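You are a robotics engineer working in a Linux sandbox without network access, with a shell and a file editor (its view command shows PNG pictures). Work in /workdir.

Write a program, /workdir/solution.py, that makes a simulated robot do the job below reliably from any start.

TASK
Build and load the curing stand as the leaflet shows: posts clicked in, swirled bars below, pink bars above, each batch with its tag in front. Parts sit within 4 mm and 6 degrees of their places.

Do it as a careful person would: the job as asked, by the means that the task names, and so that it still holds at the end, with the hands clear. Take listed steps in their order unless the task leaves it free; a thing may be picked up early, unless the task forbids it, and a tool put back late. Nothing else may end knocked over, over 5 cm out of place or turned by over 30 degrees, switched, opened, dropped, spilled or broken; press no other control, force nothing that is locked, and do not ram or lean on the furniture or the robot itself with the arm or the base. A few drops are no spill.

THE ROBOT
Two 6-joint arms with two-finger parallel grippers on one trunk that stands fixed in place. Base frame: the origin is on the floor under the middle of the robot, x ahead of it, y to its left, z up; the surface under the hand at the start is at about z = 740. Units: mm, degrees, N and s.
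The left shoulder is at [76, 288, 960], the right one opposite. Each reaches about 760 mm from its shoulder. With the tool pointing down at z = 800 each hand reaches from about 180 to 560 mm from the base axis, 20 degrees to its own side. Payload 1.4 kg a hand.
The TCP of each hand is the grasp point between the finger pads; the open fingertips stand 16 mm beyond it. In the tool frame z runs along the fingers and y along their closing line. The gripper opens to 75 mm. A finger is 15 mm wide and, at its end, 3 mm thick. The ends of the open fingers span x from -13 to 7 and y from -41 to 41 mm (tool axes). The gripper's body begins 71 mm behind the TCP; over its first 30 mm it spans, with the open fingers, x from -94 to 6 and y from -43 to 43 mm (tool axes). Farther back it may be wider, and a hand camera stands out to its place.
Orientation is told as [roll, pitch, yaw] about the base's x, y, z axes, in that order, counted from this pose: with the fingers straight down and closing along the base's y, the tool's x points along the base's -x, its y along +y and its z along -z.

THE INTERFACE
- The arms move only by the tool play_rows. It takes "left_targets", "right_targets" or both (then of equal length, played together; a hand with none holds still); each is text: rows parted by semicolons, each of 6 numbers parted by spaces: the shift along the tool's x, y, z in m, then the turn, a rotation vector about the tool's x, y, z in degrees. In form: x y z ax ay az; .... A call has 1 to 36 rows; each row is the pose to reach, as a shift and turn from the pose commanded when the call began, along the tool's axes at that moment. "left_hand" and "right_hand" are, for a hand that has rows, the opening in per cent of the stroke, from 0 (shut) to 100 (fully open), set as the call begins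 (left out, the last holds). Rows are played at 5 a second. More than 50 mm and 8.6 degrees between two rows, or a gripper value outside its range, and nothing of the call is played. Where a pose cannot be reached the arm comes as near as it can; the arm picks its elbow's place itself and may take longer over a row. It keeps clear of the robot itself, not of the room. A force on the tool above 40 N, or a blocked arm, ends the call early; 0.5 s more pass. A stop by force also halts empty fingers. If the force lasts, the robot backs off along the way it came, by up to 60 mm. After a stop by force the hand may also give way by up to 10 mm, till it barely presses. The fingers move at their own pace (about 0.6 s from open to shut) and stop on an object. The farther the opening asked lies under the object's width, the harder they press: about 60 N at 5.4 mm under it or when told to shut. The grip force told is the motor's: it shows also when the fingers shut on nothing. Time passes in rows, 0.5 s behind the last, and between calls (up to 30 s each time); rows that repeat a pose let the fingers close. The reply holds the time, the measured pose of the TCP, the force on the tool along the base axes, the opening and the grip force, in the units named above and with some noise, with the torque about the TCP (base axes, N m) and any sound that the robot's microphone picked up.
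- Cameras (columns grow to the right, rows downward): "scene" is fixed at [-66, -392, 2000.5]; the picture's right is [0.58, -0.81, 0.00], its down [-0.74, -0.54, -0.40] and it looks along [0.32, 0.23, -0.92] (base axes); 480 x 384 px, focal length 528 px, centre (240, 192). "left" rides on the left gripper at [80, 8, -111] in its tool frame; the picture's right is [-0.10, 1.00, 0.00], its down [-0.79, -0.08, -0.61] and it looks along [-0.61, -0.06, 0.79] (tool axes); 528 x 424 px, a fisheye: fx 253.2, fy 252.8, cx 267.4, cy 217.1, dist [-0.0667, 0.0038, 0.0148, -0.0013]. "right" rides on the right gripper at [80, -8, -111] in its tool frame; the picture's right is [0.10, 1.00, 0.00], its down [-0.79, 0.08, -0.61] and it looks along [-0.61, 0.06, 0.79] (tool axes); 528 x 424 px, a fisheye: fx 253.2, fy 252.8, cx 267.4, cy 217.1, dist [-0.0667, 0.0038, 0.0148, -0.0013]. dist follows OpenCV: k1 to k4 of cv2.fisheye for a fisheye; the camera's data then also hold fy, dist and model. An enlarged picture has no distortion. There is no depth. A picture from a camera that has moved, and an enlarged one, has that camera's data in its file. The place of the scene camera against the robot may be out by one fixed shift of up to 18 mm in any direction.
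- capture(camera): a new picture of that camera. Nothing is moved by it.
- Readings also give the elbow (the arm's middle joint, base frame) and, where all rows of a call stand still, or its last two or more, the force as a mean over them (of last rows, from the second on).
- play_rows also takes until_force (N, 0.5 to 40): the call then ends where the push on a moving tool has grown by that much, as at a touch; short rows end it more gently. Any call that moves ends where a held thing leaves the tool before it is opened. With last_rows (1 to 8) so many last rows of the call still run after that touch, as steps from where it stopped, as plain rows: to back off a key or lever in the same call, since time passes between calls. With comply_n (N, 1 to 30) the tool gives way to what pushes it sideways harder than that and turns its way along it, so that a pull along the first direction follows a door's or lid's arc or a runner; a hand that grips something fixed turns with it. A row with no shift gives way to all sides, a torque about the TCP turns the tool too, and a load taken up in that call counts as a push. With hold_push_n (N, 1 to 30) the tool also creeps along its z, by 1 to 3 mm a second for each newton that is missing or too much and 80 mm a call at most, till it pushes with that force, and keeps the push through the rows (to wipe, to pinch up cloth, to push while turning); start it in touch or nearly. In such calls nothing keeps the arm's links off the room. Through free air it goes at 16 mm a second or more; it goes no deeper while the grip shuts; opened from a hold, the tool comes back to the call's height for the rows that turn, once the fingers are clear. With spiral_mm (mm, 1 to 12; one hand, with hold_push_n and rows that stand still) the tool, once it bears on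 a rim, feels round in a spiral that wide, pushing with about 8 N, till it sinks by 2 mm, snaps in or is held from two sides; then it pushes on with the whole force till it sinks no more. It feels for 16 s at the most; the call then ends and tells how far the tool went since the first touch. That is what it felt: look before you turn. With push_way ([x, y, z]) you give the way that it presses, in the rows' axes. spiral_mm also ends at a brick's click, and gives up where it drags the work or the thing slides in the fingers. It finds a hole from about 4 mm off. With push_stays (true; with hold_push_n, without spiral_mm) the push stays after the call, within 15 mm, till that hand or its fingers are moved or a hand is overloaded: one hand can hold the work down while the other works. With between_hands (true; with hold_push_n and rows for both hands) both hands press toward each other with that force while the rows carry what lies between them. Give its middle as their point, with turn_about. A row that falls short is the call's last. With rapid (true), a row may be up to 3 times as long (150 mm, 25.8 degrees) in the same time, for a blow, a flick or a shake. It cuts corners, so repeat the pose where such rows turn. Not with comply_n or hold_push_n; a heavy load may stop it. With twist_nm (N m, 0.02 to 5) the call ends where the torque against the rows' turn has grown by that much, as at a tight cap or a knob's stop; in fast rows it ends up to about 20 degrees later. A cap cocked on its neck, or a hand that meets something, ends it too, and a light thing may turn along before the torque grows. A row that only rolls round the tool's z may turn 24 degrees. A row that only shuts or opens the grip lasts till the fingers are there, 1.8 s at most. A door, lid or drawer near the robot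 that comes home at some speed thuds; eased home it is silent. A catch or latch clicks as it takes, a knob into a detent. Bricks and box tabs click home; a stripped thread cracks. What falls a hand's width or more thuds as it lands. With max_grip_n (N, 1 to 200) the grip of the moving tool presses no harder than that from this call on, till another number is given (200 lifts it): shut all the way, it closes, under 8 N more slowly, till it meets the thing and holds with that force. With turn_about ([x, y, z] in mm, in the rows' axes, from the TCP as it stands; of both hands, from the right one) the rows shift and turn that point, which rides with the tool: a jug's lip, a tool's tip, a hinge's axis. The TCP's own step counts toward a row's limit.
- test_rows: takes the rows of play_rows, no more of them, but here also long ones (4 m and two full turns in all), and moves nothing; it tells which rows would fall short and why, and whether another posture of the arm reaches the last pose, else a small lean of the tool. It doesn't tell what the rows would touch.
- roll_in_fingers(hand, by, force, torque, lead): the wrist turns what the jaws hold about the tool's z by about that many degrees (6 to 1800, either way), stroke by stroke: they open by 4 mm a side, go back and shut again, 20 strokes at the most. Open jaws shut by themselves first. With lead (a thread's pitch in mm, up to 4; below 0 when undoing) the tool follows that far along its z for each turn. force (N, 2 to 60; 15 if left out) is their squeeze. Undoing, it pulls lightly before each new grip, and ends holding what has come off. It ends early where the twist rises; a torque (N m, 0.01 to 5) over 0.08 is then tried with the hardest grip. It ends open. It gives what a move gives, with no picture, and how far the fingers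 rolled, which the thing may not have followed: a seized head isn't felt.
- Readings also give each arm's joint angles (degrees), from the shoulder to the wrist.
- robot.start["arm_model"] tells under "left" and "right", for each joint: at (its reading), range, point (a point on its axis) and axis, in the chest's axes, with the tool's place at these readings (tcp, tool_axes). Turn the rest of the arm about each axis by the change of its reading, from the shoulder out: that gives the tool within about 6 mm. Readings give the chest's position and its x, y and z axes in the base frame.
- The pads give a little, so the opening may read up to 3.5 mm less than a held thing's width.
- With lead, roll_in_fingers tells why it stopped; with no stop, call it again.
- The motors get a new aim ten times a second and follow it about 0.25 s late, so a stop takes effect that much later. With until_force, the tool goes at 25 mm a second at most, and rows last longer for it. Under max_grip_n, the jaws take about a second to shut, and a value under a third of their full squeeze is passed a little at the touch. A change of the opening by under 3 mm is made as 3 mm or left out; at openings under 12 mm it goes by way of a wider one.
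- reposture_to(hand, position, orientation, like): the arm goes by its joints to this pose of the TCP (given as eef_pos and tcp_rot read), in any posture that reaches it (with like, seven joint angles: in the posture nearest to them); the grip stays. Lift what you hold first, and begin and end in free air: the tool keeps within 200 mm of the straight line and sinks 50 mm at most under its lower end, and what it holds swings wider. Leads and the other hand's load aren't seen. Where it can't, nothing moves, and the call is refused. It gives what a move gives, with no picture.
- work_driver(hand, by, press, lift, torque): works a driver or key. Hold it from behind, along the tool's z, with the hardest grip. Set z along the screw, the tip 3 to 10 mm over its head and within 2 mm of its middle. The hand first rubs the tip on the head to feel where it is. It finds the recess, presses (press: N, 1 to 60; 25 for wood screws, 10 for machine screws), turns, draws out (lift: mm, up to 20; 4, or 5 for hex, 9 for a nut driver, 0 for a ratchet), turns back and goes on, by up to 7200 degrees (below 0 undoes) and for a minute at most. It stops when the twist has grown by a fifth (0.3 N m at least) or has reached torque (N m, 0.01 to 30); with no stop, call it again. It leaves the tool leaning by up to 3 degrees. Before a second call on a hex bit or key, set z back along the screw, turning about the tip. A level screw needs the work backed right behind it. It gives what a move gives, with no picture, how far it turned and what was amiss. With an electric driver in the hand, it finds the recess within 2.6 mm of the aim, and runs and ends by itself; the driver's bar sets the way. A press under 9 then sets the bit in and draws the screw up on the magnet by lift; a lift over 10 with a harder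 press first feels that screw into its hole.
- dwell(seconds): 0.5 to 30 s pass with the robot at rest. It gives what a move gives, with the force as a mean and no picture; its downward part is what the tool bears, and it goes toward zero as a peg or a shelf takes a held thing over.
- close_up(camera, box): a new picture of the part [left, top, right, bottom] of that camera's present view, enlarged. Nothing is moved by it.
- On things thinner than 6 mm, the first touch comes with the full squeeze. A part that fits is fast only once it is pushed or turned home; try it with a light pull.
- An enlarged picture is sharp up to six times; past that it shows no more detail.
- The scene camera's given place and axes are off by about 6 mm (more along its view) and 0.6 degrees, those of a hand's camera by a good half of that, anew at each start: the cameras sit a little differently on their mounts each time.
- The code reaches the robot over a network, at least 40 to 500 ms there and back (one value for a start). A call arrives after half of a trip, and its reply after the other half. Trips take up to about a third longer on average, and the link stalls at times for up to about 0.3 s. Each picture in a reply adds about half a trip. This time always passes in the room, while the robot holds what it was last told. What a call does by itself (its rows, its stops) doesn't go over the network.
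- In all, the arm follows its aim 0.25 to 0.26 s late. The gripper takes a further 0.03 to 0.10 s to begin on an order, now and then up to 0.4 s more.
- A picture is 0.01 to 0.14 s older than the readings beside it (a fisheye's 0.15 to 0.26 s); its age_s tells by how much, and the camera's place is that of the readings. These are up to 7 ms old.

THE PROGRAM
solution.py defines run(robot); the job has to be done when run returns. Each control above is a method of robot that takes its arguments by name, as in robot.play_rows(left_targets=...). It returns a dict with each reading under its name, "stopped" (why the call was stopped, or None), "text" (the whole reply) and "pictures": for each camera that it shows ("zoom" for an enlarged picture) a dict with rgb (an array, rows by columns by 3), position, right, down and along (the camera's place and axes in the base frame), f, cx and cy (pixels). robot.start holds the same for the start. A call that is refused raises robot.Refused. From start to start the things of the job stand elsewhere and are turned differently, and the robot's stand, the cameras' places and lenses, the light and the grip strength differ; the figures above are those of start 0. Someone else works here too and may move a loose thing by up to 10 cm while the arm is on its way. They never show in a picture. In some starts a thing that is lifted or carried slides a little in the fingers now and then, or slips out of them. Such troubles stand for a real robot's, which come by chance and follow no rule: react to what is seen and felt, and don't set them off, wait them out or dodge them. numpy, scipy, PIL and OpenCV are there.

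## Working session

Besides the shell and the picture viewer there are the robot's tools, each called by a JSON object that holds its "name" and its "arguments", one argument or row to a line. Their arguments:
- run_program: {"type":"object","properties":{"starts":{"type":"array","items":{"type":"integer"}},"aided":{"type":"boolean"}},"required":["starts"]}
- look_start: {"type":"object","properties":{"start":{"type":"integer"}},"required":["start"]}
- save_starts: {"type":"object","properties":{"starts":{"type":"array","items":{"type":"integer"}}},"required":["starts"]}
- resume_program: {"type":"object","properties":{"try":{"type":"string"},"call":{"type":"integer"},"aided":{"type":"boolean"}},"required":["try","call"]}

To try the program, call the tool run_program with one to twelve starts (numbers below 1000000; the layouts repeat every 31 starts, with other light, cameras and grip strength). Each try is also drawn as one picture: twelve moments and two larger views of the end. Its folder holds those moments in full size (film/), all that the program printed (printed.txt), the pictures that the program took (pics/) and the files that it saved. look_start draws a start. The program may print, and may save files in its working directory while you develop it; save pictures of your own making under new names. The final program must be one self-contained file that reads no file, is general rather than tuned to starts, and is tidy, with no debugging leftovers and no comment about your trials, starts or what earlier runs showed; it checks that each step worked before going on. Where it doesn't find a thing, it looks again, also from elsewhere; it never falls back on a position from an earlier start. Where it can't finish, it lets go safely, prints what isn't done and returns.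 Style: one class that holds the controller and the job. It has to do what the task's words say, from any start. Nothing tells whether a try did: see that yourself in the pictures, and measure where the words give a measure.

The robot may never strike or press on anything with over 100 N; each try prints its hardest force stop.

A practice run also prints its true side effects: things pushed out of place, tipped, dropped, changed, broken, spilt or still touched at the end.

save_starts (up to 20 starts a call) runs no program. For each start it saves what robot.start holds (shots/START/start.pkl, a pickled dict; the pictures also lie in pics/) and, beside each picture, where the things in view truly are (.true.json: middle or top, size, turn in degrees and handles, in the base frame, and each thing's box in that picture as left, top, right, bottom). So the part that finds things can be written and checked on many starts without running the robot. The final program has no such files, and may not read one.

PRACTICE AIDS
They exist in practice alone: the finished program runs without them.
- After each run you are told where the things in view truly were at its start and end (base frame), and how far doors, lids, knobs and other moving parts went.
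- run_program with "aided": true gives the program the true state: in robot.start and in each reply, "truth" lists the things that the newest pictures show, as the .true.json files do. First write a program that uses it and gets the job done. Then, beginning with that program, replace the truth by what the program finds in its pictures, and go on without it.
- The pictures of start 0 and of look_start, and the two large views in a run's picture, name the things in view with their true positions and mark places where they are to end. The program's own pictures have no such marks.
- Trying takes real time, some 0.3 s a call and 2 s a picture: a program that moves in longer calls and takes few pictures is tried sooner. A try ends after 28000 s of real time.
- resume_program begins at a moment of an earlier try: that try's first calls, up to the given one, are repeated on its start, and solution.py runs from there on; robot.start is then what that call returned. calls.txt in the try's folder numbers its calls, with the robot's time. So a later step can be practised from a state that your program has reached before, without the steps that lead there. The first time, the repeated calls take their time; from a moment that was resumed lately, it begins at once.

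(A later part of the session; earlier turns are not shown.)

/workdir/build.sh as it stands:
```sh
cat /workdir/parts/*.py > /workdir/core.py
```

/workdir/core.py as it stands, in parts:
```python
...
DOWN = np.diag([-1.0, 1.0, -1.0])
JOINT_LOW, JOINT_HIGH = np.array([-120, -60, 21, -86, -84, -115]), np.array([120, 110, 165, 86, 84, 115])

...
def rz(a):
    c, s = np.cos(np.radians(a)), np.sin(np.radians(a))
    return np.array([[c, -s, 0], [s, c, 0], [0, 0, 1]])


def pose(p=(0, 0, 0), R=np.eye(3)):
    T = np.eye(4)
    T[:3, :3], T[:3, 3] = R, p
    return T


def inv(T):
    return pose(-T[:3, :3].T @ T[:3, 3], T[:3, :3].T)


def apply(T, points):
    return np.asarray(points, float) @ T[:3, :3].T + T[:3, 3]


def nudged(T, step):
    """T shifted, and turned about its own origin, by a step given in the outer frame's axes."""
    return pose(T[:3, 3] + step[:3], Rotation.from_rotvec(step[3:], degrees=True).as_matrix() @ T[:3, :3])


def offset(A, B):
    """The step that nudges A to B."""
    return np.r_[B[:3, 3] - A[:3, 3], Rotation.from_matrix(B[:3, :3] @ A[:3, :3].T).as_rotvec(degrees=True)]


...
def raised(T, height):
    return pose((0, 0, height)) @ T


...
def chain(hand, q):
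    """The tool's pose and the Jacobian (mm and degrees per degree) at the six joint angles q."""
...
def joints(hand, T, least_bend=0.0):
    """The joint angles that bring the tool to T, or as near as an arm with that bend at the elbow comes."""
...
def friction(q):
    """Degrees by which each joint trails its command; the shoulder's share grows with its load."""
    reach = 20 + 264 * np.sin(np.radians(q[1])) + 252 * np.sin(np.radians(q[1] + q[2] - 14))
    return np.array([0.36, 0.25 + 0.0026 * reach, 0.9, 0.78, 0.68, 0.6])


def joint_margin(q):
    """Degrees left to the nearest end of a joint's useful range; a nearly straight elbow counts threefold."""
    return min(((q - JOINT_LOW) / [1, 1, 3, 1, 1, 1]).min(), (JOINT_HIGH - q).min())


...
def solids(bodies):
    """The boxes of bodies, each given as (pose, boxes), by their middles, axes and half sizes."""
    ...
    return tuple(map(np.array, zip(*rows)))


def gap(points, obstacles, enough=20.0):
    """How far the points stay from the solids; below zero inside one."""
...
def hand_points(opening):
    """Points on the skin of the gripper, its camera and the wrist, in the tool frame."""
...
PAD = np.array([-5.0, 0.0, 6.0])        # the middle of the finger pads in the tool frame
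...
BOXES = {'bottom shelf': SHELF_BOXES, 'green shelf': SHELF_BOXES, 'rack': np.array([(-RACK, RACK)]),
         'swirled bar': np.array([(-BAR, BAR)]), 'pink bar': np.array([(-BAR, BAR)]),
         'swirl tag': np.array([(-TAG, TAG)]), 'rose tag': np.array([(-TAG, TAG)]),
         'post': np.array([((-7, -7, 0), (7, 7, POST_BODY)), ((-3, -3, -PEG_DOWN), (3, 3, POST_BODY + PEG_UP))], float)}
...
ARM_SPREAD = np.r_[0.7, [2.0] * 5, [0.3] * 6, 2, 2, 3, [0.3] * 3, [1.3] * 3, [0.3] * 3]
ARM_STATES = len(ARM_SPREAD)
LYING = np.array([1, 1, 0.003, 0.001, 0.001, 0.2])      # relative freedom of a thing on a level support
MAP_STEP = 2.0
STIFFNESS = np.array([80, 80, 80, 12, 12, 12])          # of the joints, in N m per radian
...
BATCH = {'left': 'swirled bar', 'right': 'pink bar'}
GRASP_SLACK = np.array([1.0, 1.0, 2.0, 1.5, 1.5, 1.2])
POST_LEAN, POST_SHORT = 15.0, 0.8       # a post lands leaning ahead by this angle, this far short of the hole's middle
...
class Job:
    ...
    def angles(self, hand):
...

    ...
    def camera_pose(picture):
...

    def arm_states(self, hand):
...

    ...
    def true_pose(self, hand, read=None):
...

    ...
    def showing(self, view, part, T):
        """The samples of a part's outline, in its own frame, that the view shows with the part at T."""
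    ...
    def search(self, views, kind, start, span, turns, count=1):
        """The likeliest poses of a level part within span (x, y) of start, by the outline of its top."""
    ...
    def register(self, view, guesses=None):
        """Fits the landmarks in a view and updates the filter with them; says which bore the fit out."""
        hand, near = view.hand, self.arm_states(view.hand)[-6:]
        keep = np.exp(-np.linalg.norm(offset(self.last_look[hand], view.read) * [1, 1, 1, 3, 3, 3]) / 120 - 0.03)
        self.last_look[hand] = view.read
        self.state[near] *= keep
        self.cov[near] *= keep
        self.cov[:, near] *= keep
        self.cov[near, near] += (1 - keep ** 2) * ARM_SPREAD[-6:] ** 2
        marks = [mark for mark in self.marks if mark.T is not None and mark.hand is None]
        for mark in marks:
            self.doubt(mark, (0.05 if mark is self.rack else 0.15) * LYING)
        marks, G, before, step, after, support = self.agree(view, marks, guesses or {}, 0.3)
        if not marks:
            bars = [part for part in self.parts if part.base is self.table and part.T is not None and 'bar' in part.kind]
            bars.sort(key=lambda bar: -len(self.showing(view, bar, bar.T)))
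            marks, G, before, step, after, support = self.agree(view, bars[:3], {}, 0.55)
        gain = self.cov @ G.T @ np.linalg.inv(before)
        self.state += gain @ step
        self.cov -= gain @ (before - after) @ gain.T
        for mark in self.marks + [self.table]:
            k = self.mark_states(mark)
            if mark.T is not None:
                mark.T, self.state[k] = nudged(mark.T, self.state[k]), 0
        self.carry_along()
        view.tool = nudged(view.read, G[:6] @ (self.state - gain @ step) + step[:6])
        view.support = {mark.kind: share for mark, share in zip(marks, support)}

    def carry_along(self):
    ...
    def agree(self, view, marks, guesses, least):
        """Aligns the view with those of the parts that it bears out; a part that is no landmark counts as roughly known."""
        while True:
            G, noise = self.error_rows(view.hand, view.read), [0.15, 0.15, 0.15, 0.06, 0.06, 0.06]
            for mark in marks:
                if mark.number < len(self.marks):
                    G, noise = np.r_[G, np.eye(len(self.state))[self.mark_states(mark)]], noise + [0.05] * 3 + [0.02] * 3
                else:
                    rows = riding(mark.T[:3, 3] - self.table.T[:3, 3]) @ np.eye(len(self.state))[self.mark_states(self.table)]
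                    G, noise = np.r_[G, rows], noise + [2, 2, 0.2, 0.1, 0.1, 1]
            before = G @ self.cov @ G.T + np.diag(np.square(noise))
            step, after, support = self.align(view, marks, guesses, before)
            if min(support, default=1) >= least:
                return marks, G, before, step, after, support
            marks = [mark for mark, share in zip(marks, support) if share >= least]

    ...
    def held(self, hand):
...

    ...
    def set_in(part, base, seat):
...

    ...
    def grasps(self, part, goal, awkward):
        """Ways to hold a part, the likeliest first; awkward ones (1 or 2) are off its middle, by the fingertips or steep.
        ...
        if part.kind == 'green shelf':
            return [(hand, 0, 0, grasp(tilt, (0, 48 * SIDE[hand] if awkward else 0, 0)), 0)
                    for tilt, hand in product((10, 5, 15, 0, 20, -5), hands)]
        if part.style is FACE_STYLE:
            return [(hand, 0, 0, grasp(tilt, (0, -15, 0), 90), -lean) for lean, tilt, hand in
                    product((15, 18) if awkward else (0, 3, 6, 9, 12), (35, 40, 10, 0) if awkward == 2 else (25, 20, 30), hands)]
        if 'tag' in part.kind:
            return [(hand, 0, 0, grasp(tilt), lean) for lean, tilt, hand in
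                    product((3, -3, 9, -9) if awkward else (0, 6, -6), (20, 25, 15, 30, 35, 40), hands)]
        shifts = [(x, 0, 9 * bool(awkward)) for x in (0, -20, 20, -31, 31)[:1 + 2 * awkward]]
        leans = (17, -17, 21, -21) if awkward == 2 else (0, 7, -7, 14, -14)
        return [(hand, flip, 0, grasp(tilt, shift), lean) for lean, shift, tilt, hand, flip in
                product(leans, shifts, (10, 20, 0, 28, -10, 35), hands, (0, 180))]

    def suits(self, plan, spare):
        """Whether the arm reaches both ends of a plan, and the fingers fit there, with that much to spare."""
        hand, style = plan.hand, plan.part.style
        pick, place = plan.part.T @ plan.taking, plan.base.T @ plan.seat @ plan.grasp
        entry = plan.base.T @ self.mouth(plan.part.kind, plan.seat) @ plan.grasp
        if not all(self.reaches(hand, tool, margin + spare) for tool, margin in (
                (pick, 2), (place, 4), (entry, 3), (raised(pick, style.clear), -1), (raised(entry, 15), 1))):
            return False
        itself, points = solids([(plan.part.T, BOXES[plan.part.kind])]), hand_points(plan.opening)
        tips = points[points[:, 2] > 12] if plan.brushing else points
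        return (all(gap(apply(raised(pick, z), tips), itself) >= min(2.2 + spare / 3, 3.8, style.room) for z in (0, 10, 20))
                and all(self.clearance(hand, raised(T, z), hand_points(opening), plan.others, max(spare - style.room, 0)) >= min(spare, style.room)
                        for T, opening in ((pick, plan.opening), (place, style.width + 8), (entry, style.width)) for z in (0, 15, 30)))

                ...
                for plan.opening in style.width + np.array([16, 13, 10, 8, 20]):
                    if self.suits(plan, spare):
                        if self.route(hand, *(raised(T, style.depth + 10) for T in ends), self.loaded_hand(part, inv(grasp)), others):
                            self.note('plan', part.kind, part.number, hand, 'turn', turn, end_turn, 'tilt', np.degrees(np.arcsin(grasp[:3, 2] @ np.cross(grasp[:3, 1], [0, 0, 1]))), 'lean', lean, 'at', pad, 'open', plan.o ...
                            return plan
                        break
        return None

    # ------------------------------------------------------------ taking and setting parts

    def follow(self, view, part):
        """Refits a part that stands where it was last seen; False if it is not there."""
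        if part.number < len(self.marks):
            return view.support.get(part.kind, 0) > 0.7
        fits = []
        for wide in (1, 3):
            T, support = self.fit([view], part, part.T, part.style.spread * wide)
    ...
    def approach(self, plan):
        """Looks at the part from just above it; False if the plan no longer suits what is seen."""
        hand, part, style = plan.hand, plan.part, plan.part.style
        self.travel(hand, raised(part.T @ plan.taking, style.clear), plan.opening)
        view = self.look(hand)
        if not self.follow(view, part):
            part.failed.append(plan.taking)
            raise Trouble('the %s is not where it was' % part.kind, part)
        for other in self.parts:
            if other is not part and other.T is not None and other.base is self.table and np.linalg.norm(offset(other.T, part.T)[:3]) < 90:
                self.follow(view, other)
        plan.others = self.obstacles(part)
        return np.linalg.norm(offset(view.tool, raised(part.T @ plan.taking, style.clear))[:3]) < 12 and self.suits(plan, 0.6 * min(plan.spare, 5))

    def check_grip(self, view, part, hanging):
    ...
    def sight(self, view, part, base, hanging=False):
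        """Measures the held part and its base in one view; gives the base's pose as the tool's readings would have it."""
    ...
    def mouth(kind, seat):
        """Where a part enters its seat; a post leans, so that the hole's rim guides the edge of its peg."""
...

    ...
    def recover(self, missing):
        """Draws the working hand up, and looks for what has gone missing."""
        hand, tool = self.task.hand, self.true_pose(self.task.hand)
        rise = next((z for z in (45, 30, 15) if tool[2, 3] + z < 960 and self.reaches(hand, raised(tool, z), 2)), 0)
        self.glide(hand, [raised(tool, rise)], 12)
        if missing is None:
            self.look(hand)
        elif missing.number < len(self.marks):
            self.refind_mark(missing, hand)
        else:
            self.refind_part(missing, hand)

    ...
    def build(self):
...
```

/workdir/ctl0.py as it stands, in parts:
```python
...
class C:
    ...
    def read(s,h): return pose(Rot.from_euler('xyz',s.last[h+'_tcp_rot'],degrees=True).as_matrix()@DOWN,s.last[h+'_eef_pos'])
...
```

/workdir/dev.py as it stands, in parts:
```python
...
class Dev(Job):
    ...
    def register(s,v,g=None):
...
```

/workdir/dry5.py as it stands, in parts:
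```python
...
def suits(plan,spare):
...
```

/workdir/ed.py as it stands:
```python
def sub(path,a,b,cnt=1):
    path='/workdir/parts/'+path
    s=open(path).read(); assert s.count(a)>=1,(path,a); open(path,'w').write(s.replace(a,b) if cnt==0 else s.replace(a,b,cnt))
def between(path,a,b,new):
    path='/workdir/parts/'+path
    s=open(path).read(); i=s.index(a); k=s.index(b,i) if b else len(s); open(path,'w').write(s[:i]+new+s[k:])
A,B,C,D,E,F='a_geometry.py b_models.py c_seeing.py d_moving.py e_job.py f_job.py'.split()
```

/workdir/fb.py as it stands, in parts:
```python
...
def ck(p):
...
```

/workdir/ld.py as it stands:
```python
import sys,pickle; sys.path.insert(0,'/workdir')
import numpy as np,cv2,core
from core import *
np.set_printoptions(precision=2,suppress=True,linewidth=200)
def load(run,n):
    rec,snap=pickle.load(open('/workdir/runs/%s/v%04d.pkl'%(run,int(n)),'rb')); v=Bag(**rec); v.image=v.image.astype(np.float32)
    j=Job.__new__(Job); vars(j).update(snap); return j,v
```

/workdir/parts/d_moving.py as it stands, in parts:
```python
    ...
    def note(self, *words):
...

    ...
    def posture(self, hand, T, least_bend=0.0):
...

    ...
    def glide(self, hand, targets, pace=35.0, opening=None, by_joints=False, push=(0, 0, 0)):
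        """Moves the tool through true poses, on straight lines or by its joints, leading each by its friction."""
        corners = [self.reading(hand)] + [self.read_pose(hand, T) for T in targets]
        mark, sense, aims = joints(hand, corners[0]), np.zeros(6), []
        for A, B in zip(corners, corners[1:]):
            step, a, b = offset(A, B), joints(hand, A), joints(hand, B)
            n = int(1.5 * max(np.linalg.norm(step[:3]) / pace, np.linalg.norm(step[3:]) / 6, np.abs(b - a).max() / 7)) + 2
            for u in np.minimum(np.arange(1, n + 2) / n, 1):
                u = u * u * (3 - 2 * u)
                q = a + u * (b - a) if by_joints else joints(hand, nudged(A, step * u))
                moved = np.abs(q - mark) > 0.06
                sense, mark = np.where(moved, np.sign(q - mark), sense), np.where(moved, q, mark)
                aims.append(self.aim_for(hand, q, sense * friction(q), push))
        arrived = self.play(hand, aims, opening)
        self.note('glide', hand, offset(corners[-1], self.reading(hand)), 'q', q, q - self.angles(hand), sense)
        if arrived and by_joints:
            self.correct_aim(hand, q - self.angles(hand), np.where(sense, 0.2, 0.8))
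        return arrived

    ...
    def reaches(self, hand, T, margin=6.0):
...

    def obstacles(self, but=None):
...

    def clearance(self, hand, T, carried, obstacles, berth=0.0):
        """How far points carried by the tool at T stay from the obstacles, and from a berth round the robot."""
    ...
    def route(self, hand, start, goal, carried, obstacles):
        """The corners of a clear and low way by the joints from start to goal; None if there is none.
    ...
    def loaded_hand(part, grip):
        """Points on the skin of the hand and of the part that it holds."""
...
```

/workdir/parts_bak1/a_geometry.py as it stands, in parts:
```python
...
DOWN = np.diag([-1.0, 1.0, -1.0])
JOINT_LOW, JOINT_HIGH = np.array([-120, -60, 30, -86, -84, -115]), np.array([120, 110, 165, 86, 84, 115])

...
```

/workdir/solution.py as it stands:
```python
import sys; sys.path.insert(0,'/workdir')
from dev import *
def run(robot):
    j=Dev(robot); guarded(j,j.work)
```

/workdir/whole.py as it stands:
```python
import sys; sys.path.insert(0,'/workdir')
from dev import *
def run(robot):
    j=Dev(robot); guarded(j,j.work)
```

View /workdir/v/m.jpg

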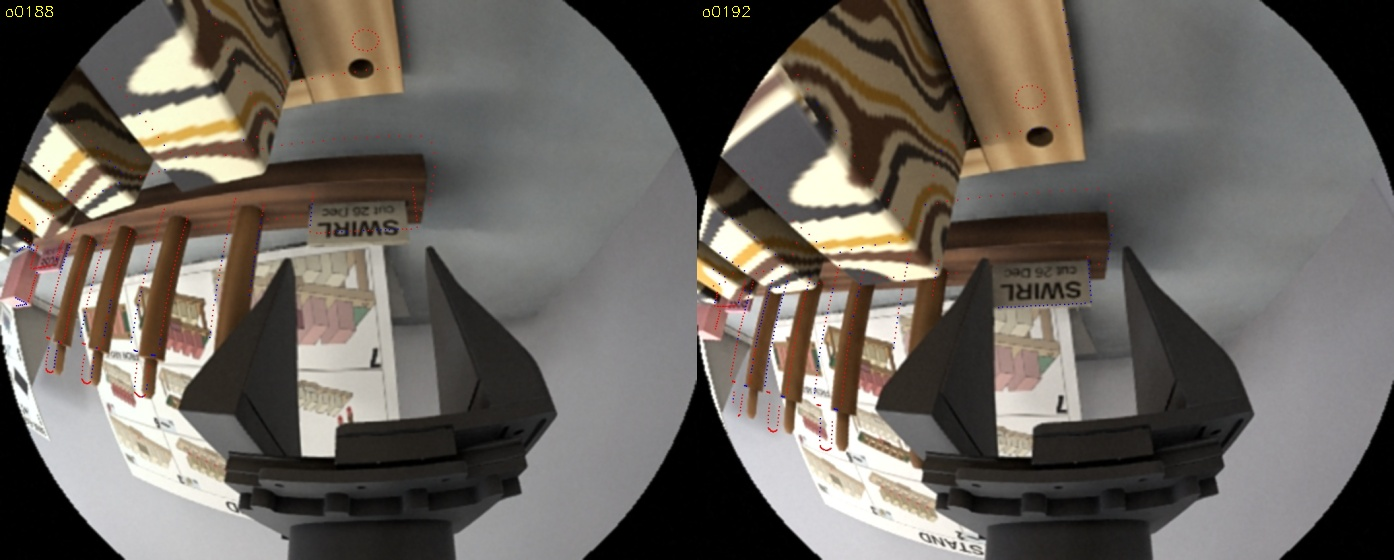

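```bash
cd /workdir && cat > t21.py <<'E'
from fb import *
from dev import draw
for run,ns in (('044_start46',(185,188,192,196,198,201)),('042_start15',(226,227,233,234,241,242,245))):
  for n in ns:
    try: j,v=load(run,n)
    except Exception as e: continue
    h=v.hand; t0=j.true_pose(h,v.read)
    best=None
    for dx in (-10,0,10):
      for dz in (-10,0,10):
        jj,v=load(run,n); k=jj.arm_states(h)[-6:]; jj.state[k[0]]+=dx; jj.state[k[2]]+=dz; jj.cov[k,k]+=np.array([5,5,5,1,1,1])**2; jj.last_look[h]=v.read
        jj.register(v); s=sum(x for kk,x in v.support.items() if 'bar' not in kk)
        if best is None or s>best[0]: best=s,offset(t0,v.tool),dict(v.support),offset(v.read,v.tool)
    print(run,n,'q',j.angles(h),'qread',joints(h,v.read)-j.angles(h),'F',j.reply[h+'_wrist_force'],'\n    jump',best[1],'err',best[3],{k[0]:round(x,2) for k,x in best[2].items()})
E
python3 t21.py; ls runs/042_start15 | grep "^v02[2-4]" | tr '\n' ' '
```

```text
044_start46 185 q [-29.   62.8  41.8  72.6   2.5  27.4] qread [ 0.02  0.02 -0.02  0.02 -0.05 -0.05] F [0.8, 0.0, -3.0] 
    jump [-0.06  0.01 -0.04 -0.   -0.03 -0.01] err [  3.28 -28.53  -0.72  -1.49  -6.21  -1.72] {'b': np.float64(0.99), 'g': np.float64(1.0)}
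044_start46 188 q [-22.6  73.9  27.4  55.6   4.2  16.2] qread [ 0.04 -0.33  0.75 -0.43 -0.03 -0.07] F [5.3, -2.3, 0.0] 
    jump [-11.3    4.92  -0.7   -0.27  -0.14   0.46] err [ -7.84 -27.77   6.31  -1.41  -5.9   -1.53] {'b': np.float64(1.0), 'r': np.float64(1.0)}
044_start46 192 q [-22.4  76.7  26.8  57.3   4.9  16.9] qread [ 0.02 -0.27  0.5  -0.26  0.02 -0.05] F [7.9, -3.7, -0.6] 
    jump [-16.09   2.04  -0.32  -0.2   -0.14   0.5 ] err [ -9.02 -27.41   5.22  -1.24  -6.16  -1.66] {'b': np.float64(1.0), 'r': np.float64(1.0)}
044_start46 196 q [-21.8  75.8  26.7  53.8   2.3  17.9] qread [-0.01  0.06 -0.08  0.02  0.03 -0.01] F [9.9, -4.4, -0.8] 
    jump [-18.53   4.03  -3.62   0.15   0.23   0.33] err [-12.28 -26.46   3.37  -0.94  -5.65  -1.57] {'b': np.float64(1.0), 'r': np.float64(0.97)}
044_start46 198 q [-21.5  67.3  42.5  41.4   2.5  21.9] qread [ 0.05  0.07 -0.17  0.14 -0.11 -0.06] F [-13.5, 4.7, 0.6] 
    jump [-2.72 -1.48  2.68  0.46  0.09  0.43] err [ -0.65 -33.77  11.39  -1.06  -5.63  -1.3 ] {'b': np.float64(1.0), 'r': np.float64(0.98)}
044_start46 201 q [-33.   48.   45.2  62.5  -1.6  -0.8] qread [-0.01  0.02  0.02 -0.03  0.03 -0.01] F [2.5, -1.1, -1.8] 
    jump [ 0.08  0.01 -0.05  0.02  0.    0.03] err [  0.94 -32.04   7.26  -2.23  -5.72  -1.21] {'b': np.float64(0.98), 'g': np.float64(1.0), 'r': np.float64(1.0)}
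042_start15 227 q [-22.4  72.4  19.4  64.4   4.2  16.1] qread [-0.01  0.51 -0.97  0.52 -0.04 -0.  ] F [6.6, -1.6, -1.4] 
    jump [-9.68 -0.   -9.69  0.    0.    0.  ] err [ -4.29 -31.97  -1.7   -1.11  -5.86  -1.54] {}
042_start15 234 q [ -2.8  51.8  56.6  61.6 -49.8 -69.2] qread [-0.   -0.1   0.14 -0.13  0.01  0.06] F [-3.4, -0.4, 0.6] 
    jump [-0.11 -0.06  0.19  0.04 -0.04 -0.03] err [  9.16 -23.42   3.13   1.46  -5.54  -2.37] {'b': np.float64(0.97), 'g': np.float64(0.86), 'r': np.float64(1.0)}
042_start15 242 q [ -2.4  52.7  53.9  63.9 -50.2 -70.8] qread [-0.04 -0.06  0.08 -0.07  0.05  0.07] F [0.5, -0.2, 2.8] 
    jump [ 0.07 -0.02  0.24  0.05 -0.02 -0.03] err [  9.33 -23.07   3.43   1.52  -5.54  -2.38] {'b': np.float64(0.96), 'g': np.float64(0.88), 'r': np.float64(1.0)}
042_start15 245 q [-22.7  71.   31.9  51.5   4.6  16.6] qread [-0.01 -0.01  0.21 -0.12  0.01 -0.01] F [0.8, -1.3, 3.2] 
    jump [-0.65 -0.03  0.35 -0.07 -0.35 -0.14] err [ -2.36 -32.41   9.22  -1.41  -5.87  -1.92] {'b': np.float64(1.0), 'r': np.float64(0.98)}
v0221.pkl v0224.pkl v0227.pkl v0229.pkl v0232.pkl v0234.pkl v0237.pkl v0240.pkl v0242.pkl v0245.pkl v0247.pkl 
```

```bash
cd /workdir && cat > t22.py <<'E'
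from fb import *
for run,ns in (('044_start46',(185,188,190,192,194,196,198,201)),('042_start15',(226,227,245))):
  for n in ns:
    try: j,v=load(run,n)
    except Exception as e: continue
    h=v.hand
    print(n,offset(v.read@j.nominal_mount[h],j.camera_pose(v.lens)),v.lens.get('age_s'),j.reply['chest position'],j.reply[h+'_elbow'],j.reply[h+'_wrist_torque'],j.reply[h+'_joint angles'], offset(chain(h,j.angles(h))[0],v.read))
j,v=load('044_start46',188); print(j.reply['text'])
E
python3 t22.py; ls runs/044_start46/film
```

```text
185 [ 0.14  0.19  1.7  -0.11 -0.21  0.06] 0.193 [0.1, 0.0, 960.0] [283.0, 176.1, 1080.9] [-0.03, -0.1, 0.03] [29.0, 62.8, 0.0, 41.8, 72.6, 92.5, 27.4] [-0.03  0.05 -0.03 -0.03  0.04 -0.03]
188 [ 0.39 -0.13  0.07 -0.01  0.02  0.09] 0.202 [0.1, 0.0, 960.0] [313.0, 194.9, 1033.0] [-0.02, -0.01, 0.03] [22.6, 73.9, 0.0, 27.4, 55.6, 94.2, 16.2] [-0.19  0.43 -0.41 -0.01  0.   -0.04]
190 [ 1.15 -0.22 -0.28 -0.07 -0.24  0.05] 0.202 [0.1, 0.0, 960.0] [316.0, 194.8, 1021.1] [-0.04, 0.09, -0.07] [22.4, 76.7, 0.0, 26.8, 57.3, 94.9, 16.9] [ 0.76 -0.08  2.26 -0.09 -0.23 -0.05]
192 [ 0.5   0.2   0.01 -0.02 -0.01  0.03] 0.207 [0.1, 0.0, 960.0] [316.0, 194.8, 1021.1] [-0.04, 0.09, -0.07] [22.4, 76.7, 0.0, 26.8, 57.3, 94.9, 16.9] [-0.04  0.32  0.26  0.02 -0.04 -0.02]
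194 [ 1.42 -0.   -1.12 -0.17 -0.39  0.04] 0.214 [0.1, 0.0, 960.0] [315.9, 197.9, 1024.8] [0.1, 0.09, 0.01] [21.8, 75.8, 0.0, 26.7, 53.8, 92.3, 17.9] [-1.44  0.27  0.73  0.14  0.39 -0.07]
196 [ 0.53  0.39  0.83 -0.44 -0.62 -0.05] 0.212 [0.1, 0.0, 960.0] [315.9, 197.9, 1024.8] [0.1, 0.09, 0.01] [21.8, 75.8, 0.0, 26.7, 53.8, 92.3, 17.9] [ 0.06 -0.03 -0.17  0.03 -0.01 -0.01]
198 [ 0.07  0.08 -0.09 -0.04 -0.06  0.14] 0.191 [0.1, 0.0, 960.0] [305.0, 204.1, 1061.9] [0.06, 0.15, -0.05] [21.5, 67.3, 0.0, 42.5, 41.4, 92.5, 21.9] [ 0.08  0.25  0.09 -0.04  0.07 -0.05]
201 [ 0.27  0.44  0.15  0.01  0.02 -0.03] 0.183 [0.1, 0.0, 960.0] [240.9, 181.9, 1137.1] [-0.02, -0.12, 0.06] [33.0, 48.0, 0.0, 45.2, 62.5, 88.4, -0.8] [ 0.03 -0.01 -0.31  0.04 -0.   -0.01]
227 [-0.38  0.09 -0.33  0.01 -0.05  0.07] 0.199 [0.0, 0.0, 960.1] [311.0, 196.1, 1040.3] [-0.06, -0.1, -0.04] [22.4, 72.4, 0.0, 19.4, 64.4, 94.2, 16.1] [-0.06 -0.18 -0.37 -0.01  0.07 -0.03]
245 [-0.1   0.08 -0.    0.05 -0.14  0.03] 0.213 [0.0, 0.0, 960.1] [309.1, 196.1, 1046.0] [-0.02, 0.09, 0.01] [22.7, 71.0, 0.0, 31.9, 51.5, 94.6, 16.6] [-0.31  0.1  -0.88  0.05  0.07 -0.01]
t: 391.9
left_eef_pos: [596.4, 77.0, 805.6]
left_tcp_rot: [-2.8, -23.3, -5.0]
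left_wrist_force: [5.3, -2.3, 0.0]
left_wrist_torque: [-0.02, -0.01, 0.03]
left_opening: 57.6
left_grip_force: 0.1
left_joint angles: [22.6, 73.9, 0.0, 27.4, 55.6, 94.2, 16.2]
left_elbow: [313.0, 194.9, 1033.0]
right_eef_pos: [307.9, -412.5, 967.5]
right_tcp_rot: [-0.7, -0.8, 2.2]
right_wrist_force: [0.5, 0.3, -0.6]
right_wrist_torque: [0.01, 0.01, 0.01]
right_opening: 43.6
right_grip_force: 0.2
right_joint angles: [-20.6, 7.8, 0.0, 99.0, 72.2, 90.3, -22.8]
right_elbow: [112.1, -320.1, 1221.9]
left joints allow a turn about the tool's z of: [130.0, -100.0]
chest position: [0.1, 0.0, 960.0]
chest axes: [[1.0, 0.0, 0.0], [0.0, 1.0, 0.0], [0.0, 0.0, 1.0]]
stops so far: 1
00_0s.png
01_22s.png
02_56s.png
03_75s.png
04_103s.png
05_126s.png
06_166s.png
07_195s.png
08_258s.png
09_311s.png
10_391s.png
11_446s.png
```

View /workdir/runs/044_start46/film/10_391s.png

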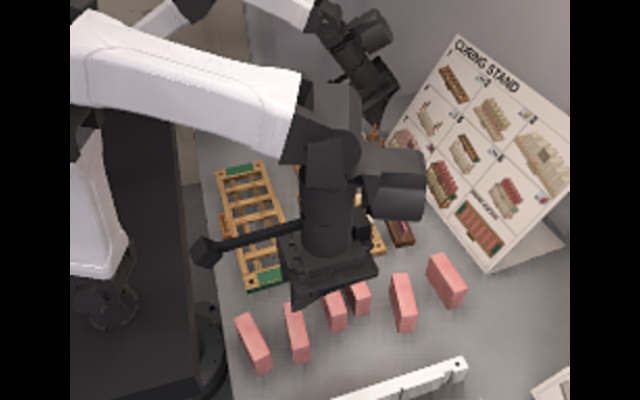

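```bash
cd /workdir && python3 - <<'E'
import glob,re,numpy as np
# jumps of registration against the elbow angle of the preceding glide
rows=[]
for f in glob.glob('runs/03[369]_*/log.txt')+glob.glob('runs/04[24]_*/log.txt'):
    q=None
    for l in open(f):
        m=re.search(r"glide (\w+) \[.*?\] q \[(.*?)\] \[(.*?)\]",l)
        if m: q=np.array(m[2].split(),float)-np.array(m[3].split(),float); continue
        m=re.search(r"look \w+ \[(.*?)\] jump \[(.*?)\] (.*)",l)
        if m and q is not None and int(l.split()[0])>24:
            J=np.array(m[2].split(),float); rad=J[0]*np.cos(np.radians(q[0]))+J[1]*np.sin(np.radians(q[0]))
            rows.append((q[2],rad,J[2],len(m[3].split()),f,l.split()[0],m[3])); q=None
for lo,hi in ((0,26),(26,29),(29,32),(32,35),(35,40),(40,50),(50,70),(70,170)):
    r=np.array([x[:4] for x in rows if lo<=x[0]<hi])
    if len(r): print(lo,hi,len(r),'radial mean %.1f sd %.1f min %.1f'%(r[:,1].mean(),r[:,1].std(),r[:,1].min()),'unregistered',(r[:,3]==0).sum())
for x in sorted(x for x in rows if x[0]<31): print('%.1f %.1f %.1f'%x[:3],x[4][5:16],x[5],x[6])
E
python3 -c "
import pickle; s=pickle.load(open('/workdir/shots/0/start.pkl','rb')); print(s['arm_model']['left'])" | cut -c1-1500
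```

```text
0 26 5 radial mean -1.9 sd 3.5 min -8.7 unregistered 1
26 29 4 radial mean 0.3 sd 0.2 min 0.1 unregistered 3
29 32 6 radial mean -1.5 sd 2.4 min -6.8 unregistered 0
32 35 6 radial mean 0.0 sd 0.8 min -0.9 unregistered 1
35 40 11 radial mean -0.4 sd 0.9 min -2.4 unregistered 0
40 50 140 radial mean -0.2 sd 1.3 min -4.1 unregistered 2
50 70 831 radial mean -0.2 sd 1.3 min -7.6 unregistered 16
70 170 1464 radial mean 0.1 sd 1.2 min -16.3 unregistered 36
15.8 -0.3 -0.0 033_start36 57 b1.00 r0.95
16.8 -1.2 -7.6 042_start11 512 g0.94
19.4 1.5 1.0 042_start15 227 
21.9 -0.8 1.4 036_start68 264 g0.53
24.4 -8.7 -5.0 036_start68 270 b1.00 g0.88 r0.98
26.2 0.2 0.1 044_start46 194 
26.3 0.5 0.0 042_start15 237 
26.5 0.5 0.1 044_start46 190 
27.4 0.1 0.6 044_start46 188 p0.99
29.7 -0.6 -0.4 042_start17 610 b0.97 g0.98
30.5 0.4 2.6 036_start68 587 g0.97
30.9 -1.3 1.0 039_start99 601 b0.71 g0.95
{'at': [35.65, 23.33, 0.0, 81.22, 74.98, 89.42, 34.93], 'range': [[-148.0, 173.0], [-88.0, 118.0], [0.0, 0.0], [2.0, 175.0], [-88.0, 88.0], [2.0, 178.0], [-118.0, 118.0]], 'point': [[60.0, 300.0, -40.9], [76.2, 288.3, 0.0], [76.2, 288.3, 0.0], [161.2, 227.4, 242.4], [366.2, 80.4, 238.9], [398.8, 57.0, 165.3], [366.7, 79.6, 129.6]], 'axis': [[0.0, 0.0, -1.0], [0.5828, 0.8126, 0.0], [0.0, 0.0, 0.0], [0.5828, 0.8126, 0.0], [0.5828, 0.8126, 0.0], [0.8126, -0.5828, 0.0082], [-0.0008, 0.0129, 0.9999]], 'slides': [False, False, False, False, False, False, False], 'tcp': [322.8, 78.5, -1.4], 'tool_axes': [[-0.9999, 0.0126, -0.0009], [0.0127, 0.9998, -0.0129], [0.0008, -0.0129, -0.9999]]}
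```

```bash
cd /workdir && cat > e19.py <<'E'
from ed import *
# elbow: keep away from the stretched arm
sub(A,"np.array([-120, -60, 21, -86, -84, -115])","np.array([-120, -60, 30, -86, -84, -115])")
sub(A,"""a nearly straight elbow counts threefold.\"\"\"
    return min(((q - JOINT_LOW) / [1, 1, 3, 1, 1, 1]).min()""","""those of a nearly straight elbow count half.\"\"\"
    return min(((q - JOINT_LOW) / [1, 1, 2, 1, 1, 1]).min()""")
# slower near things
sub(D,"""        for A, B in zip(corners, corners[1:]):
            step, a, b = offset(A, B), joints(hand, A), joints(hand, B)
            n = int(1.5 * max(np.linalg.norm(step[:3]) / pace, np.linalg.norm(step[3:]) / 6, np.abs(b - a).max() / 7)) + 2
""","""        for A, B in zip(corners, corners[1:]):
            step, a, b = offset(A, B), joints(hand, A), joints(hand, B)
            rate = 1.3 if not by_joints else 7 if np.linalg.norm(step[:2]) > 60 else 3.5
            n = int(1.5 * max(np.linalg.norm(step[:3]) / pace, np.linalg.norm(step[3:]) / 6, np.abs(b - a).max() / rate)) + 2
""")
sub(D,"""by its joints, leading each by its friction.\"\"\"""","""by its joints, leading each by its friction.

        The joints turn slowly on short ways, which lead close to things, since they do not all lag alike.\"\"\"""")
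# wider registration
sub(C,"""        marks, G, before, step, after, support = self.agree(view, marks, guesses or {}, 0.3)
        if not marks:
            bars = [part for part in self.parts if part.base is self.table and part.T is not None and 'bar' in part.kind]
            bars.sort(key=lambda bar: -len(self.showing(view, bar, bar.T)))
            marks, G, before, step, after, support = self.agree(view, bars[:3], {}, 0.55)
""","""        match = self.agree(view, marks, guesses or {}, 0.3)
        if max(match.support, default=0) < 0.7 and not guesses:
            self.cov[near, near] += ASTRAY ** 2
            wide = self.agree(view, marks, {}, 0.85)
            if wide.marks:
                match = wide
            else:
                self.cov[near, near] -= ASTRAY ** 2
        if not match.marks:
            bars = [part for part in self.parts if part.base is self.table and part.T is not None and 'bar' in part.kind]
            bars.sort(key=lambda bar: -len(self.showing(view, bar, bar.T)))
            match = self.agree(view, bars[:3], {}, 0.55)
""")
sub(C,"""        gain = self.cov @ G.T @ np.linalg.inv(before)
        self.state += gain @ step
        self.cov -= gain @ (before - after) @ gain.T
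""","""        gain = self.cov @ match.rows.T @ np.linalg.inv(match.before)
        expected = self.true_pose(hand, view.read)
        self.state += gain @ match.step
        self.cov -= gain @ (match.before - match.after) @ gain.T
""")
sub(C,"""        view.tool = nudged(view.read, G[:6] @ (self.state - gain @ step) + step[:6])
        view.support = {mark.kind: share for mark, share in zip(marks, support)}
""","""        view.tool = nudged(view.read, offset(view.read, expected) + match.step[:6])
        view.support = {mark.kind: share for mark, share in zip(match.marks, match.support)}
""")
sub(C,"return marks, G, before, step, after, support","return Bag(marks=marks, support=support, rows=G, step=step, before=before, after=after)")
sub(C,"ARM_STATES = len(ARM_SPREAD)\n","ARM_STATES = len(ARM_SPREAD)\nASTRAY = np.array([7, 7, 5, 0.5, 0.5, 0.5])             # how far a stretched or hindered arm may be off besides\n")
# openings
between(F,"    def suits(self","    # ------------------------------------------------------------ taking",'''    def in_reach(self, plan, spare):
        """Whether the arm reaches both ends of a plan with that much to spare."""
        pick, place, entry = self.ends(plan)
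        return all(self.reaches(plan.hand, tool, margin + spare) for tool, margin in (
            (pick, 2), (place, 4), (entry, 3), (raised(pick, plan.part.style.clear), -1), (raised(entry, 15), 1)))

    def ends(self, plan):
        """The tool's poses at the pick, at the seat and at the seat's mouth."""
        return (plan.part.T @ plan.taking, plan.base.T @ plan.seat @ plan.grasp,
                plan.base.T @ self.mouth(plan.part.kind, plan.seat) @ plan.grasp)

    @staticmethod
    def leeway(plan, opening):
        """How far fingers so wide open stay from the part as they pass it, and from its neighbours."""
        points, itself = hand_points(opening), solids([(plan.part.T, BOXES[plan.part.kind])])
        tools = [raised(plan.part.T @ plan.taking, z) for z in (0, 10, 20)]
        return (min(gap(apply(T, points[points[:, 2] > 12] if plan.brushing else points), itself) for T in tools),
                gap(apply(tools[0], points[points[:, 2] > -55]), plan.others))

    def fits(self, plan, spare):
        """Whether the hand has room at both ends of a plan, with that much to spare."""
        style = plan.part.style
        return (self.leeway(plan, plan.opening)[0] >= min(2.2 + spare / 3, 3.8, style.room)
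                and all(self.clearance(plan.hand, raised(T, z), hand_points(opening), plan.others, max(spare - style.room, 0)) >= min(spare, style.room)
                        for T, opening in zip(self.ends(plan), (plan.opening, style.width + 8, style.width)) for z in (0, 15, 30)))

    def plan(self, parts, base, *seats):
        """A way to bring one of the parts to one of the seats on the base, with room to spare if there is any; else None."""
        demands = (8, 0), (5, 0), (2.5, 0), (4, 1), (2, 1), (2, 2), (0.5, 0), (0.5, 1), (0.5, 2)
        for (spare, awkward), part, seat in product(demands, parts, seats):
            style, others, brushing = part.style, self.obstacles(part), awkward == 2 and 'bar' in part.kind
            for hand, turn, end_turn, grasp, lean in self.grasps(part, base.T @ seat, awkward):
                pad = apply(grasp, PAD)
                pivot = pad - (0, 0, 14 * brushing)
                leaning = nudged(pose(pivot), np.r_[0, 0, 0, lean * np.cross(grasp[:3, 1], [0, 0, 1])]) @ pose(-pivot)
                plan = Bag(hand=hand, part=part, base=base, seat=seat @ pose(R=rz(end_turn)), turn=pose(R=rz(turn)), grasp=grasp,
                           taking=pose(R=rz(turn)) @ leaning @ grasp, spare=spare, others=others, brushing=brushing)
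                ends = self.ends(plan)[:2]
                if (any(joint_margin(joints(hand, T)) < -12 for T in ends) or any(np.allclose(plan.taking, T) for T in part.failed)
                        or not self.in_reach(plan, spare)):
                    continue
                for plan.opening in sorted(style.width + OPENINGS, key=lambda opening: -min(self.leeway(plan, opening))):
                    if self.fits(plan, spare):
                        if self.route(hand, *(raised(T, style.depth + 10) for T in ends), self.loaded_hand(part, inv(grasp)), others):
                            self.note('plan', part.kind, part.number, hand, 'turn', turn, end_turn, 'tilt', np.degrees(np.arcsin(grasp[:3, 2] @ np.cross(grasp[:3, 1], [0, 0, 1]))), 'lean', lean, 'at', pad, 'open', plan.opening, 'spare', spare, self.leeway(plan, plan.opening), 'J3', self.posture(hand, raised(ends[0], style.clear))[2])
                            return plan
                        break
        return None

''')
sub(F,"""        return np.linalg.norm(offset(view.tool, raised(part.T @ plan.taking, style.clear))[:3]) < 12 and self.suits(plan, 0.6 * min(plan.spare, 5))
""","""        astray, spare = offset(view.tool, raised(part.T @ plan.taking, style.clear))[:3], 0.6 * min(plan.spare, 5)
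        return np.linalg.norm(astray) < 12 and self.in_reach(plan, spare) and self.fits(plan, spare)
""")
sub(C,"GRASP_SLACK =","OPENINGS = np.array([8, 10, 13, 16, 20, 24])            # beyond a part's width\nGRASP_SLACK =")
sub(F,"(20, 25, 15, 30, 35, 40), hands)]","(20, 25, 15, 30, 32.5, 35, 40), hands)]")
sub(F,"""        rise = next((z for z in (45, 30, 15) if tool[2, 3] + z < 960 and self.reaches(hand, raised(tool, z), 2)), 0)
        self.glide(hand, [raised(tool, rise)], 12)
""","""        for rise in 45, 30, 15:
            if tool[2, 3] + rise < 960 and self.reaches(hand, raised(tool, rise), 0):
                self.glide(hand, [raised(tool, rise)], 12)
                break
""")
E
python3 e19.py && sh build.sh && cat dry.sh && cat dry5.py | head -70; grep -n "def loads\|24)" parts/d_moving.py
```

```text
export OMP_NUM_THREADS=1 OPENBLAS_NUM_THREADS=1; (timeout 500 python3 dry.py 0 1 2 3 4 > /tmp/d1.txt 2>&1 &  timeout 500 python3 dry.py 5 6 7 8 9 > /tmp/d2.txt 2>&1; wait); cat /tmp/d1.txt /tmp/d2.txt | sed 's/ | / /g; s/ t/t/g; s/ l/l/g'
from dry import *
n=int(sys.argv[1]); L=layout(n); L['bars']=[b for b in L['bars'] if b[0]=='pink bar']; j=Dry(L); t=j.of_kind('rose tag')[0]; t.style=FACE_STYLE
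print(t.T[:3,3],heading(t.T),[ (b.T[:2,3].round(),round(heading(b.T))) for b in j.of_kind('pink bar')])
seen=set()
old=j.suits
def suits(plan,spare):
    r=old(plan,spare); hand,style=plan.hand,plan.part.style
    pick, place = plan.part.T @ plan.taking, plan.base.T @ plan.seat @ plan.grasp
    key=(tuple(pick[:3,2].round(2)),)
    if key not in seen and plan.opening==19 and hand=='right':
        seen.add(key)
        print(pick[:3,2],'margins',np.array([joint_margin(j.posture(hand,T)) for T in (pick,raised(pick,34),place)]),'clear',np.array([j.clearance(hand,T,hand_points(o),plan.others) for T,o in ((pick,19),(place,11))]),'self',gap(apply(pick,hand_points(19)),solids([(t.T,BOXES[t.kind])])).round(1),place[:3,3],r)
    return r
j.suits=suits; j.aside(t)
202:                q = self.posture(hand, nudged(raised(T, max(height - T[2, 3], 0)), step), 24).clip(JOINT_LOW, JOINT_HIGH)
```

```bash
cd /workdir && cat > dryck.py <<'E'
"""planner dry run from the first checkpoint of real runs"""
import glob,sys,time
from fb import *
def go(run):
    f=sorted(glob.glob('/workdir/runs/%s/ck*_swirled_bar.pkl'%run))[0]; j=ck(f[14:-4]); out=[]; last=[]
    for p in j.parts: p.style=STYLES.get(p.kind); vars(p).setdefault('origin',None)
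    j.note=lambda *w: last.append(w)
    def transfer(planner):
        pl=planner()
        if pl is None: out.append('NONE'); raise KeyError
        w=last[-1]; lee=w[17]
        out.append('%s%s%s t%.0f l%d o%d s%g %.0f/%.0f J%.0f'%(pl.part.kind[0].upper() if 'tag' in pl.part.kind else pl.part.kind[:2],'' ,pl.hand[0],w[8],w[10],w[14],w[16],lee[0],lee[1],w[19]) if w[16]<8 or w[19]<45 or min(lee)<5.5 or len(sys.argv)==2 else '.')
        j.set_in(pl.part,pl.base,pl.seat); pl.part.done=pl.base is not j.table
    j.transfer=transfer; j.rest=lambda:None; t=time.time()
    try: j.build()
    except KeyError: pass
    print(run[4:],int(run.split('start')[1])%31,'(%.0fs)'%(time.time()-t),' | '.join(out).replace('. | ','.'),flush=True)
for r in sys.argv[1:]: go(r)
E
nproc; export OMP_NUM_THREADS=1 OPENBLAS_NUM_THREADS=1; (timeout 560 python3 dryck.py $(ls runs | grep ^039) > /tmp/d1.txt 2>&1 & timeout 560 python3 dryck.py $(ls runs | grep ^042) > /tmp/d2.txt 2>&1; wait); cat /tmp/d1.txt /tmp/d2.txt
```

```text
2
start100 7 (3s) ..swl t28 l0 o38 s8 5/4 J127 | ...Sl t20 l-6 o60 s8 4/3 J61 | ..por t15 l0 o32 s8 5/5 J53 | ..grr t-5 l0 o26 s5 5/5 J118 | pir t20 l0 o38 s8 5/4 J134 | .pir t28 l-14 o48 s8 5/20 J143 | ....
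start101 8 (3s) .swl t20 l14 o48 s8 5/20 J143 | .swl t10 l0 o41 s8 6/5 J109 | ..Sl t20 l-6 o60 s8 4/3 J74 | .pol t15 l0 o36 s8 8/7 J45 | ...grl t-5 l0 o26 s4 5/5 J125 | .pil t28 l-14 o48 s8 5/20 J80 | .....
start102 9 (5s) .swr t20 l0 o38 s8 5/6 J61 | ....Sl t40 l-3 o58 s4 3/3 J65 | .pol t43 l0 o40 s4 8/11 J53 | ...grr t5 l0 o26 s8 5/4 J125 | .....pir t10 l14 o52 s8 7/6 J45 | .
start93 0 (3s) ...swl t28 l-7 o41 s8 4/20 J139 | .swl t10 l0 o52 s8 12/20 J45 | Sl t20 l-6 o60 s8 4/3 J47 | .....grr t-5 l0 o26 s8 5/5 J126 | .......
start94 1 (2s) ......Sl t20 l-6 o60 s8 4/3 J68 | Rr t25 l-6 o16 s8 5/5 J48 | .por t29 l0 o40 s8 9/7 J45 | ..grl t10 l0 o24 s8 4/4 J114 | .......
start95 2 (6s) .....swr t35 l14 o44 s4 4/20 J76 | Sl t20 l-6 o60 s8 4/3 J78 | .pol t22 l0 o36 s8 6/5 J55 | por t15 l0 o32 s8 6/5 J54 | ..grr t0 l0 o26 s2.5 5/5 J103 | .....pir t10 l14 o44 s2.5 4/20 J148 | .
start96 3 (3s) ......Sl t25 l-6 o58 s8 3/3 J56 | Rr t30 l-9 o16 s8 4/4 J49 | .por t29 l0 o36 s8 7/7 J45 | pol t36 l0 o40 s5 8/9 J41 | .grr t15 l0 o24 s8 4/3 J112 | pil t35 l14 o52 s5 7/15 J43 | .pir t28 l0 o36 s8 4/4 J115 | ....
start97 4 (4s) .....swl t20 l14 o44 s2.5 4/20 J146 | Sl t20 l-6 o60 s8 4/3 J81 | .....grl t0 l0 o29 s2.5 5/5 J122 | .......
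start98 5 (3s) ..swl t28 l-14 o48 s8 5/20 J141 | ...Sl t20 l-6 o60 s8 4/3 J65 | .....grr t-5 l0 o26 s5 5/5 J114 | .pir t20 l-14 o44 s8 4/20 J145 | .....
start99 6 (5s) swl t20 l7 o41 s8 4/8 J150 | .....Sl t20 l-6 o60 s8 4/3 J74 | Rr t25 l-3 o16 s8 6/5 J49 | ....grl t-5 l0 o26 s4 5/5 J121 | ..pir t35 l14 o44 s4 4/20 J144 | pir t28 l0 o41 s8 6/5 J117 | ...
start10 10 (4s) swr t20 l7 o41 s8 4/8 J48 | swr t20 l0 o36 s8 4/5 J49 | ....Sl t20 l-6 o60 s8 4/3 J71 | .....grr t-5 l0 o26 s2.5 5/5 J111 | ....pir t10 l0 o44 s8 8/8 J45 | pir t20 l14 o48 s5 5/20 J143 | .
start11 11 (8s) .....swr t35 l17 o48 s2 7/20 J47 | Sl t20 l-6 o60 s8 4/3 J81 | ..por t22 l0 o36 s8 6/5 J51 | pol t22 l0 o32 s8 5/7 J57 | .grl t-5 l0 o26 s4 5/5 J119 | .....pir t20 l14 o44 s2.5 4/20 J145 | .
start12 12 (5s) .....swl t35 l-14 o44 s2.5 4/20 J146 | Sl t20 l-6 o60 s8 4/3 J73 | .....grr t0 l0 o29 s2 5/5 J130 | .......
start13 13 (5s) swl t20 l14 o44 s8 4/4 J145 | swl t10 l0 o38 s8 5/6 J141 | ....Sl t20 l-6 o60 s8 4/3 J81 | ...pol t22 l0 o32 s8 5/7 J59 | .grl t-5 l0 o26 s4 5/5 J123 | .pil t20 l7 o52 s8 9/15 J45 | ...pil t28 l-14 o44 s2.5 4/20 J65 | .
start14 14 (5s) ..swl t10 l0 o38 s8 5/6 J107 | ..swl t20 l14 o48 s4 6/20 J141 | Sl t20 l-6 o60 s8 4/3 J74 | Rr t25 l-3 o16 s8 6/5 J48 | ....grl t-5 l0 o26 s2 5/5 J125 | .pil t28 l-14 o48 s8 5/20 J58 | .....
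start15 15 (6s) ...swl t28 l7 o44 s8 6/4 J98 | ..Sl t30 l-3 o58 s2 3/2 J38 | .pol t43 l0 o40 s4 8/10 J53 | por t22 l0 o32 s8 5/7 J48 | por t36 l0 o29 s5 6/7 J52 | .grr t10 l0 o24 s8 4/3 J121 | ..pir t20 l0 o38 s8 5/6 J114 | ....
start16 16 (4s) swl t20 l14 o44 s8 4/9 J142 | .....Sl t20 l-6 o60 s8 4/3 J84 | ...pol t15 l0 o32 s8 6/5 J49 | .grl t0 l0 o40 s5 5/5 J116 | .....pir t28 l14 o44 s5 4/20 J139 | .
start17 17 (8s) .....swl t10 l17 o41 s2 4/20 J145 | Sl t20 l-6 o60 s8 4/3 J66 | .....grl t5 l0 o26 s0.5 5/4 J119 | .....pir t10 l21 o41 s2 3/20 J143 | .
start18 18 (5s) .....swl t10 l-14 o44 s2.5 4/20 J133 | Sl t20 l-6 o60 s8 4/3 J60 | .....grr t0 l0 o29 s2.5 5/5 J121 | .pir t28 l-14 o44 s8 4/20 J145 | .....
start19 19 (4s) ...swl t28 l0 o36 s8 4/5 J91 | ..Sl t25 l-6 o58 s5 3/3 J42 | Rr t25 l-3 o16 s8 6/5 J49 | pol t36 l0 o40 s5 8/9 J42 | .por t36 l0 o29 s5 7/8 J58 | .grr t10 l0 o24 s2.5 4/4 J119 | pir t35 l14 o52 s8 7/5 J117 | ......
```

```bash
cd /workdir && cat > t23.py <<'E'
from fb import *
for run,n in (('044_start46',188),('044_start46',192),('044_start46',196),('044_start41',26),('044_start48',196),('044_start48',214)):
    j,v=load(run,n); t0=j.true_pose(v.hand,v.read); t=time.time(); j.register(v); print(n,offset(t0,v.tool),offset(t0,j.true_pose(v.hand,v.read)),v.support,'%.1fs'%(time.time()-t))
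# sight with a tag
import glob,re
run='042_start10'
ns=[int(l.split()[0]) for l in open('runs/%s/log.txt'%run) if ' close ' in l][:3]
for n in ns:
    jz,z=load(run,n); j,v=load(run,n-1); j.enlarged=lambda *a:z; j.note=lambda *w:print('  ',w)
    p=j.held(v.hand); p.style=STYLES[p.kind]; j.sight(v,p,j.bottom,True)
E
python3 t23.py; cp whole.py solution.py
```

```text
188 [-11.34   4.87  -0.61  -0.27  -0.1    0.42] [-11.33   4.86  -0.61  -0.27  -0.1    0.41] {'bottom shelf': np.float64(1.0), 'rack': np.float64(1.0)} 0.1s
192 [-16.18   2.02  -0.23  -0.2   -0.15   0.45] [-16.17   2.02  -0.23  -0.19  -0.15   0.44] {'bottom shelf': np.float64(1.0), 'rack': np.float64(1.0)} 0.1s
196 [-18.76   4.09  -3.53   0.13   0.15   0.27] [-18.76   4.09  -3.52   0.13   0.14   0.27] {'bottom shelf': np.float64(1.0), 'rack': np.float64(0.9648728874640737)} 0.1s
26 [-0.17 -0.04 -0.05 -0.05 -0.13 -0.  ] [-0.16 -0.04 -0.05 -0.04 -0.11 -0.  ] {'swirled bar': np.float64(0.9939759036144579)} 0.1s
196 [ 0.21  0.02  0.34 -0.35  0.02  0.02] [ 0.21  0.02  0.34 -0.33  0.02  0.01] {'swirled bar': np.float64(0.9887640449438202)} 0.1s
214 [ 0.06  0.23  0.21  0.01  0.05 -0.02] [ 0.06  0.22  0.21  0.    0.04 -0.02] {'bottom shelf': np.float64(0.9942474822084347), 'green shelf': np.float64(1.0), 'rack': np.float64(0.9659090909090909)} 0.1s
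   ('grip', 'swirl tag', array([-0.19, -0.01, -0.13,  0.09,  0.65,  0.01]), np.float64(0.9090909090909091))
   ('close', array([-0.67,  0.23,  1.86,  0.18,  2.55,  0.08]), array([-0.27,  0.7 ,  0.26]), np.float64(0.9076449224072645))
   ('grip', 'swirl tag', array([-0.18, -0.04,  0.01, -0.19,  0.6 ,  0.02]), np.float64(0.9174428737524783))
   ('close', array([-0.66,  0.34,  1.76,  0.31,  2.31, -0.08]), array([0.2 , 0.33, 0.12]), np.float64(0.9402356086633145))
   ('grip', 'swirl tag', array([-0.17,  0.02, -0.08,  0.09,  0.57,  0.02]), np.float64(0.9206285187692352))
   ('close', array([-0.69,  0.26,  1.86,  0.08,  2.57,  0.09]), array([0.18, 0.15, 0.07]), np.float64(0.8940010850439594))
```

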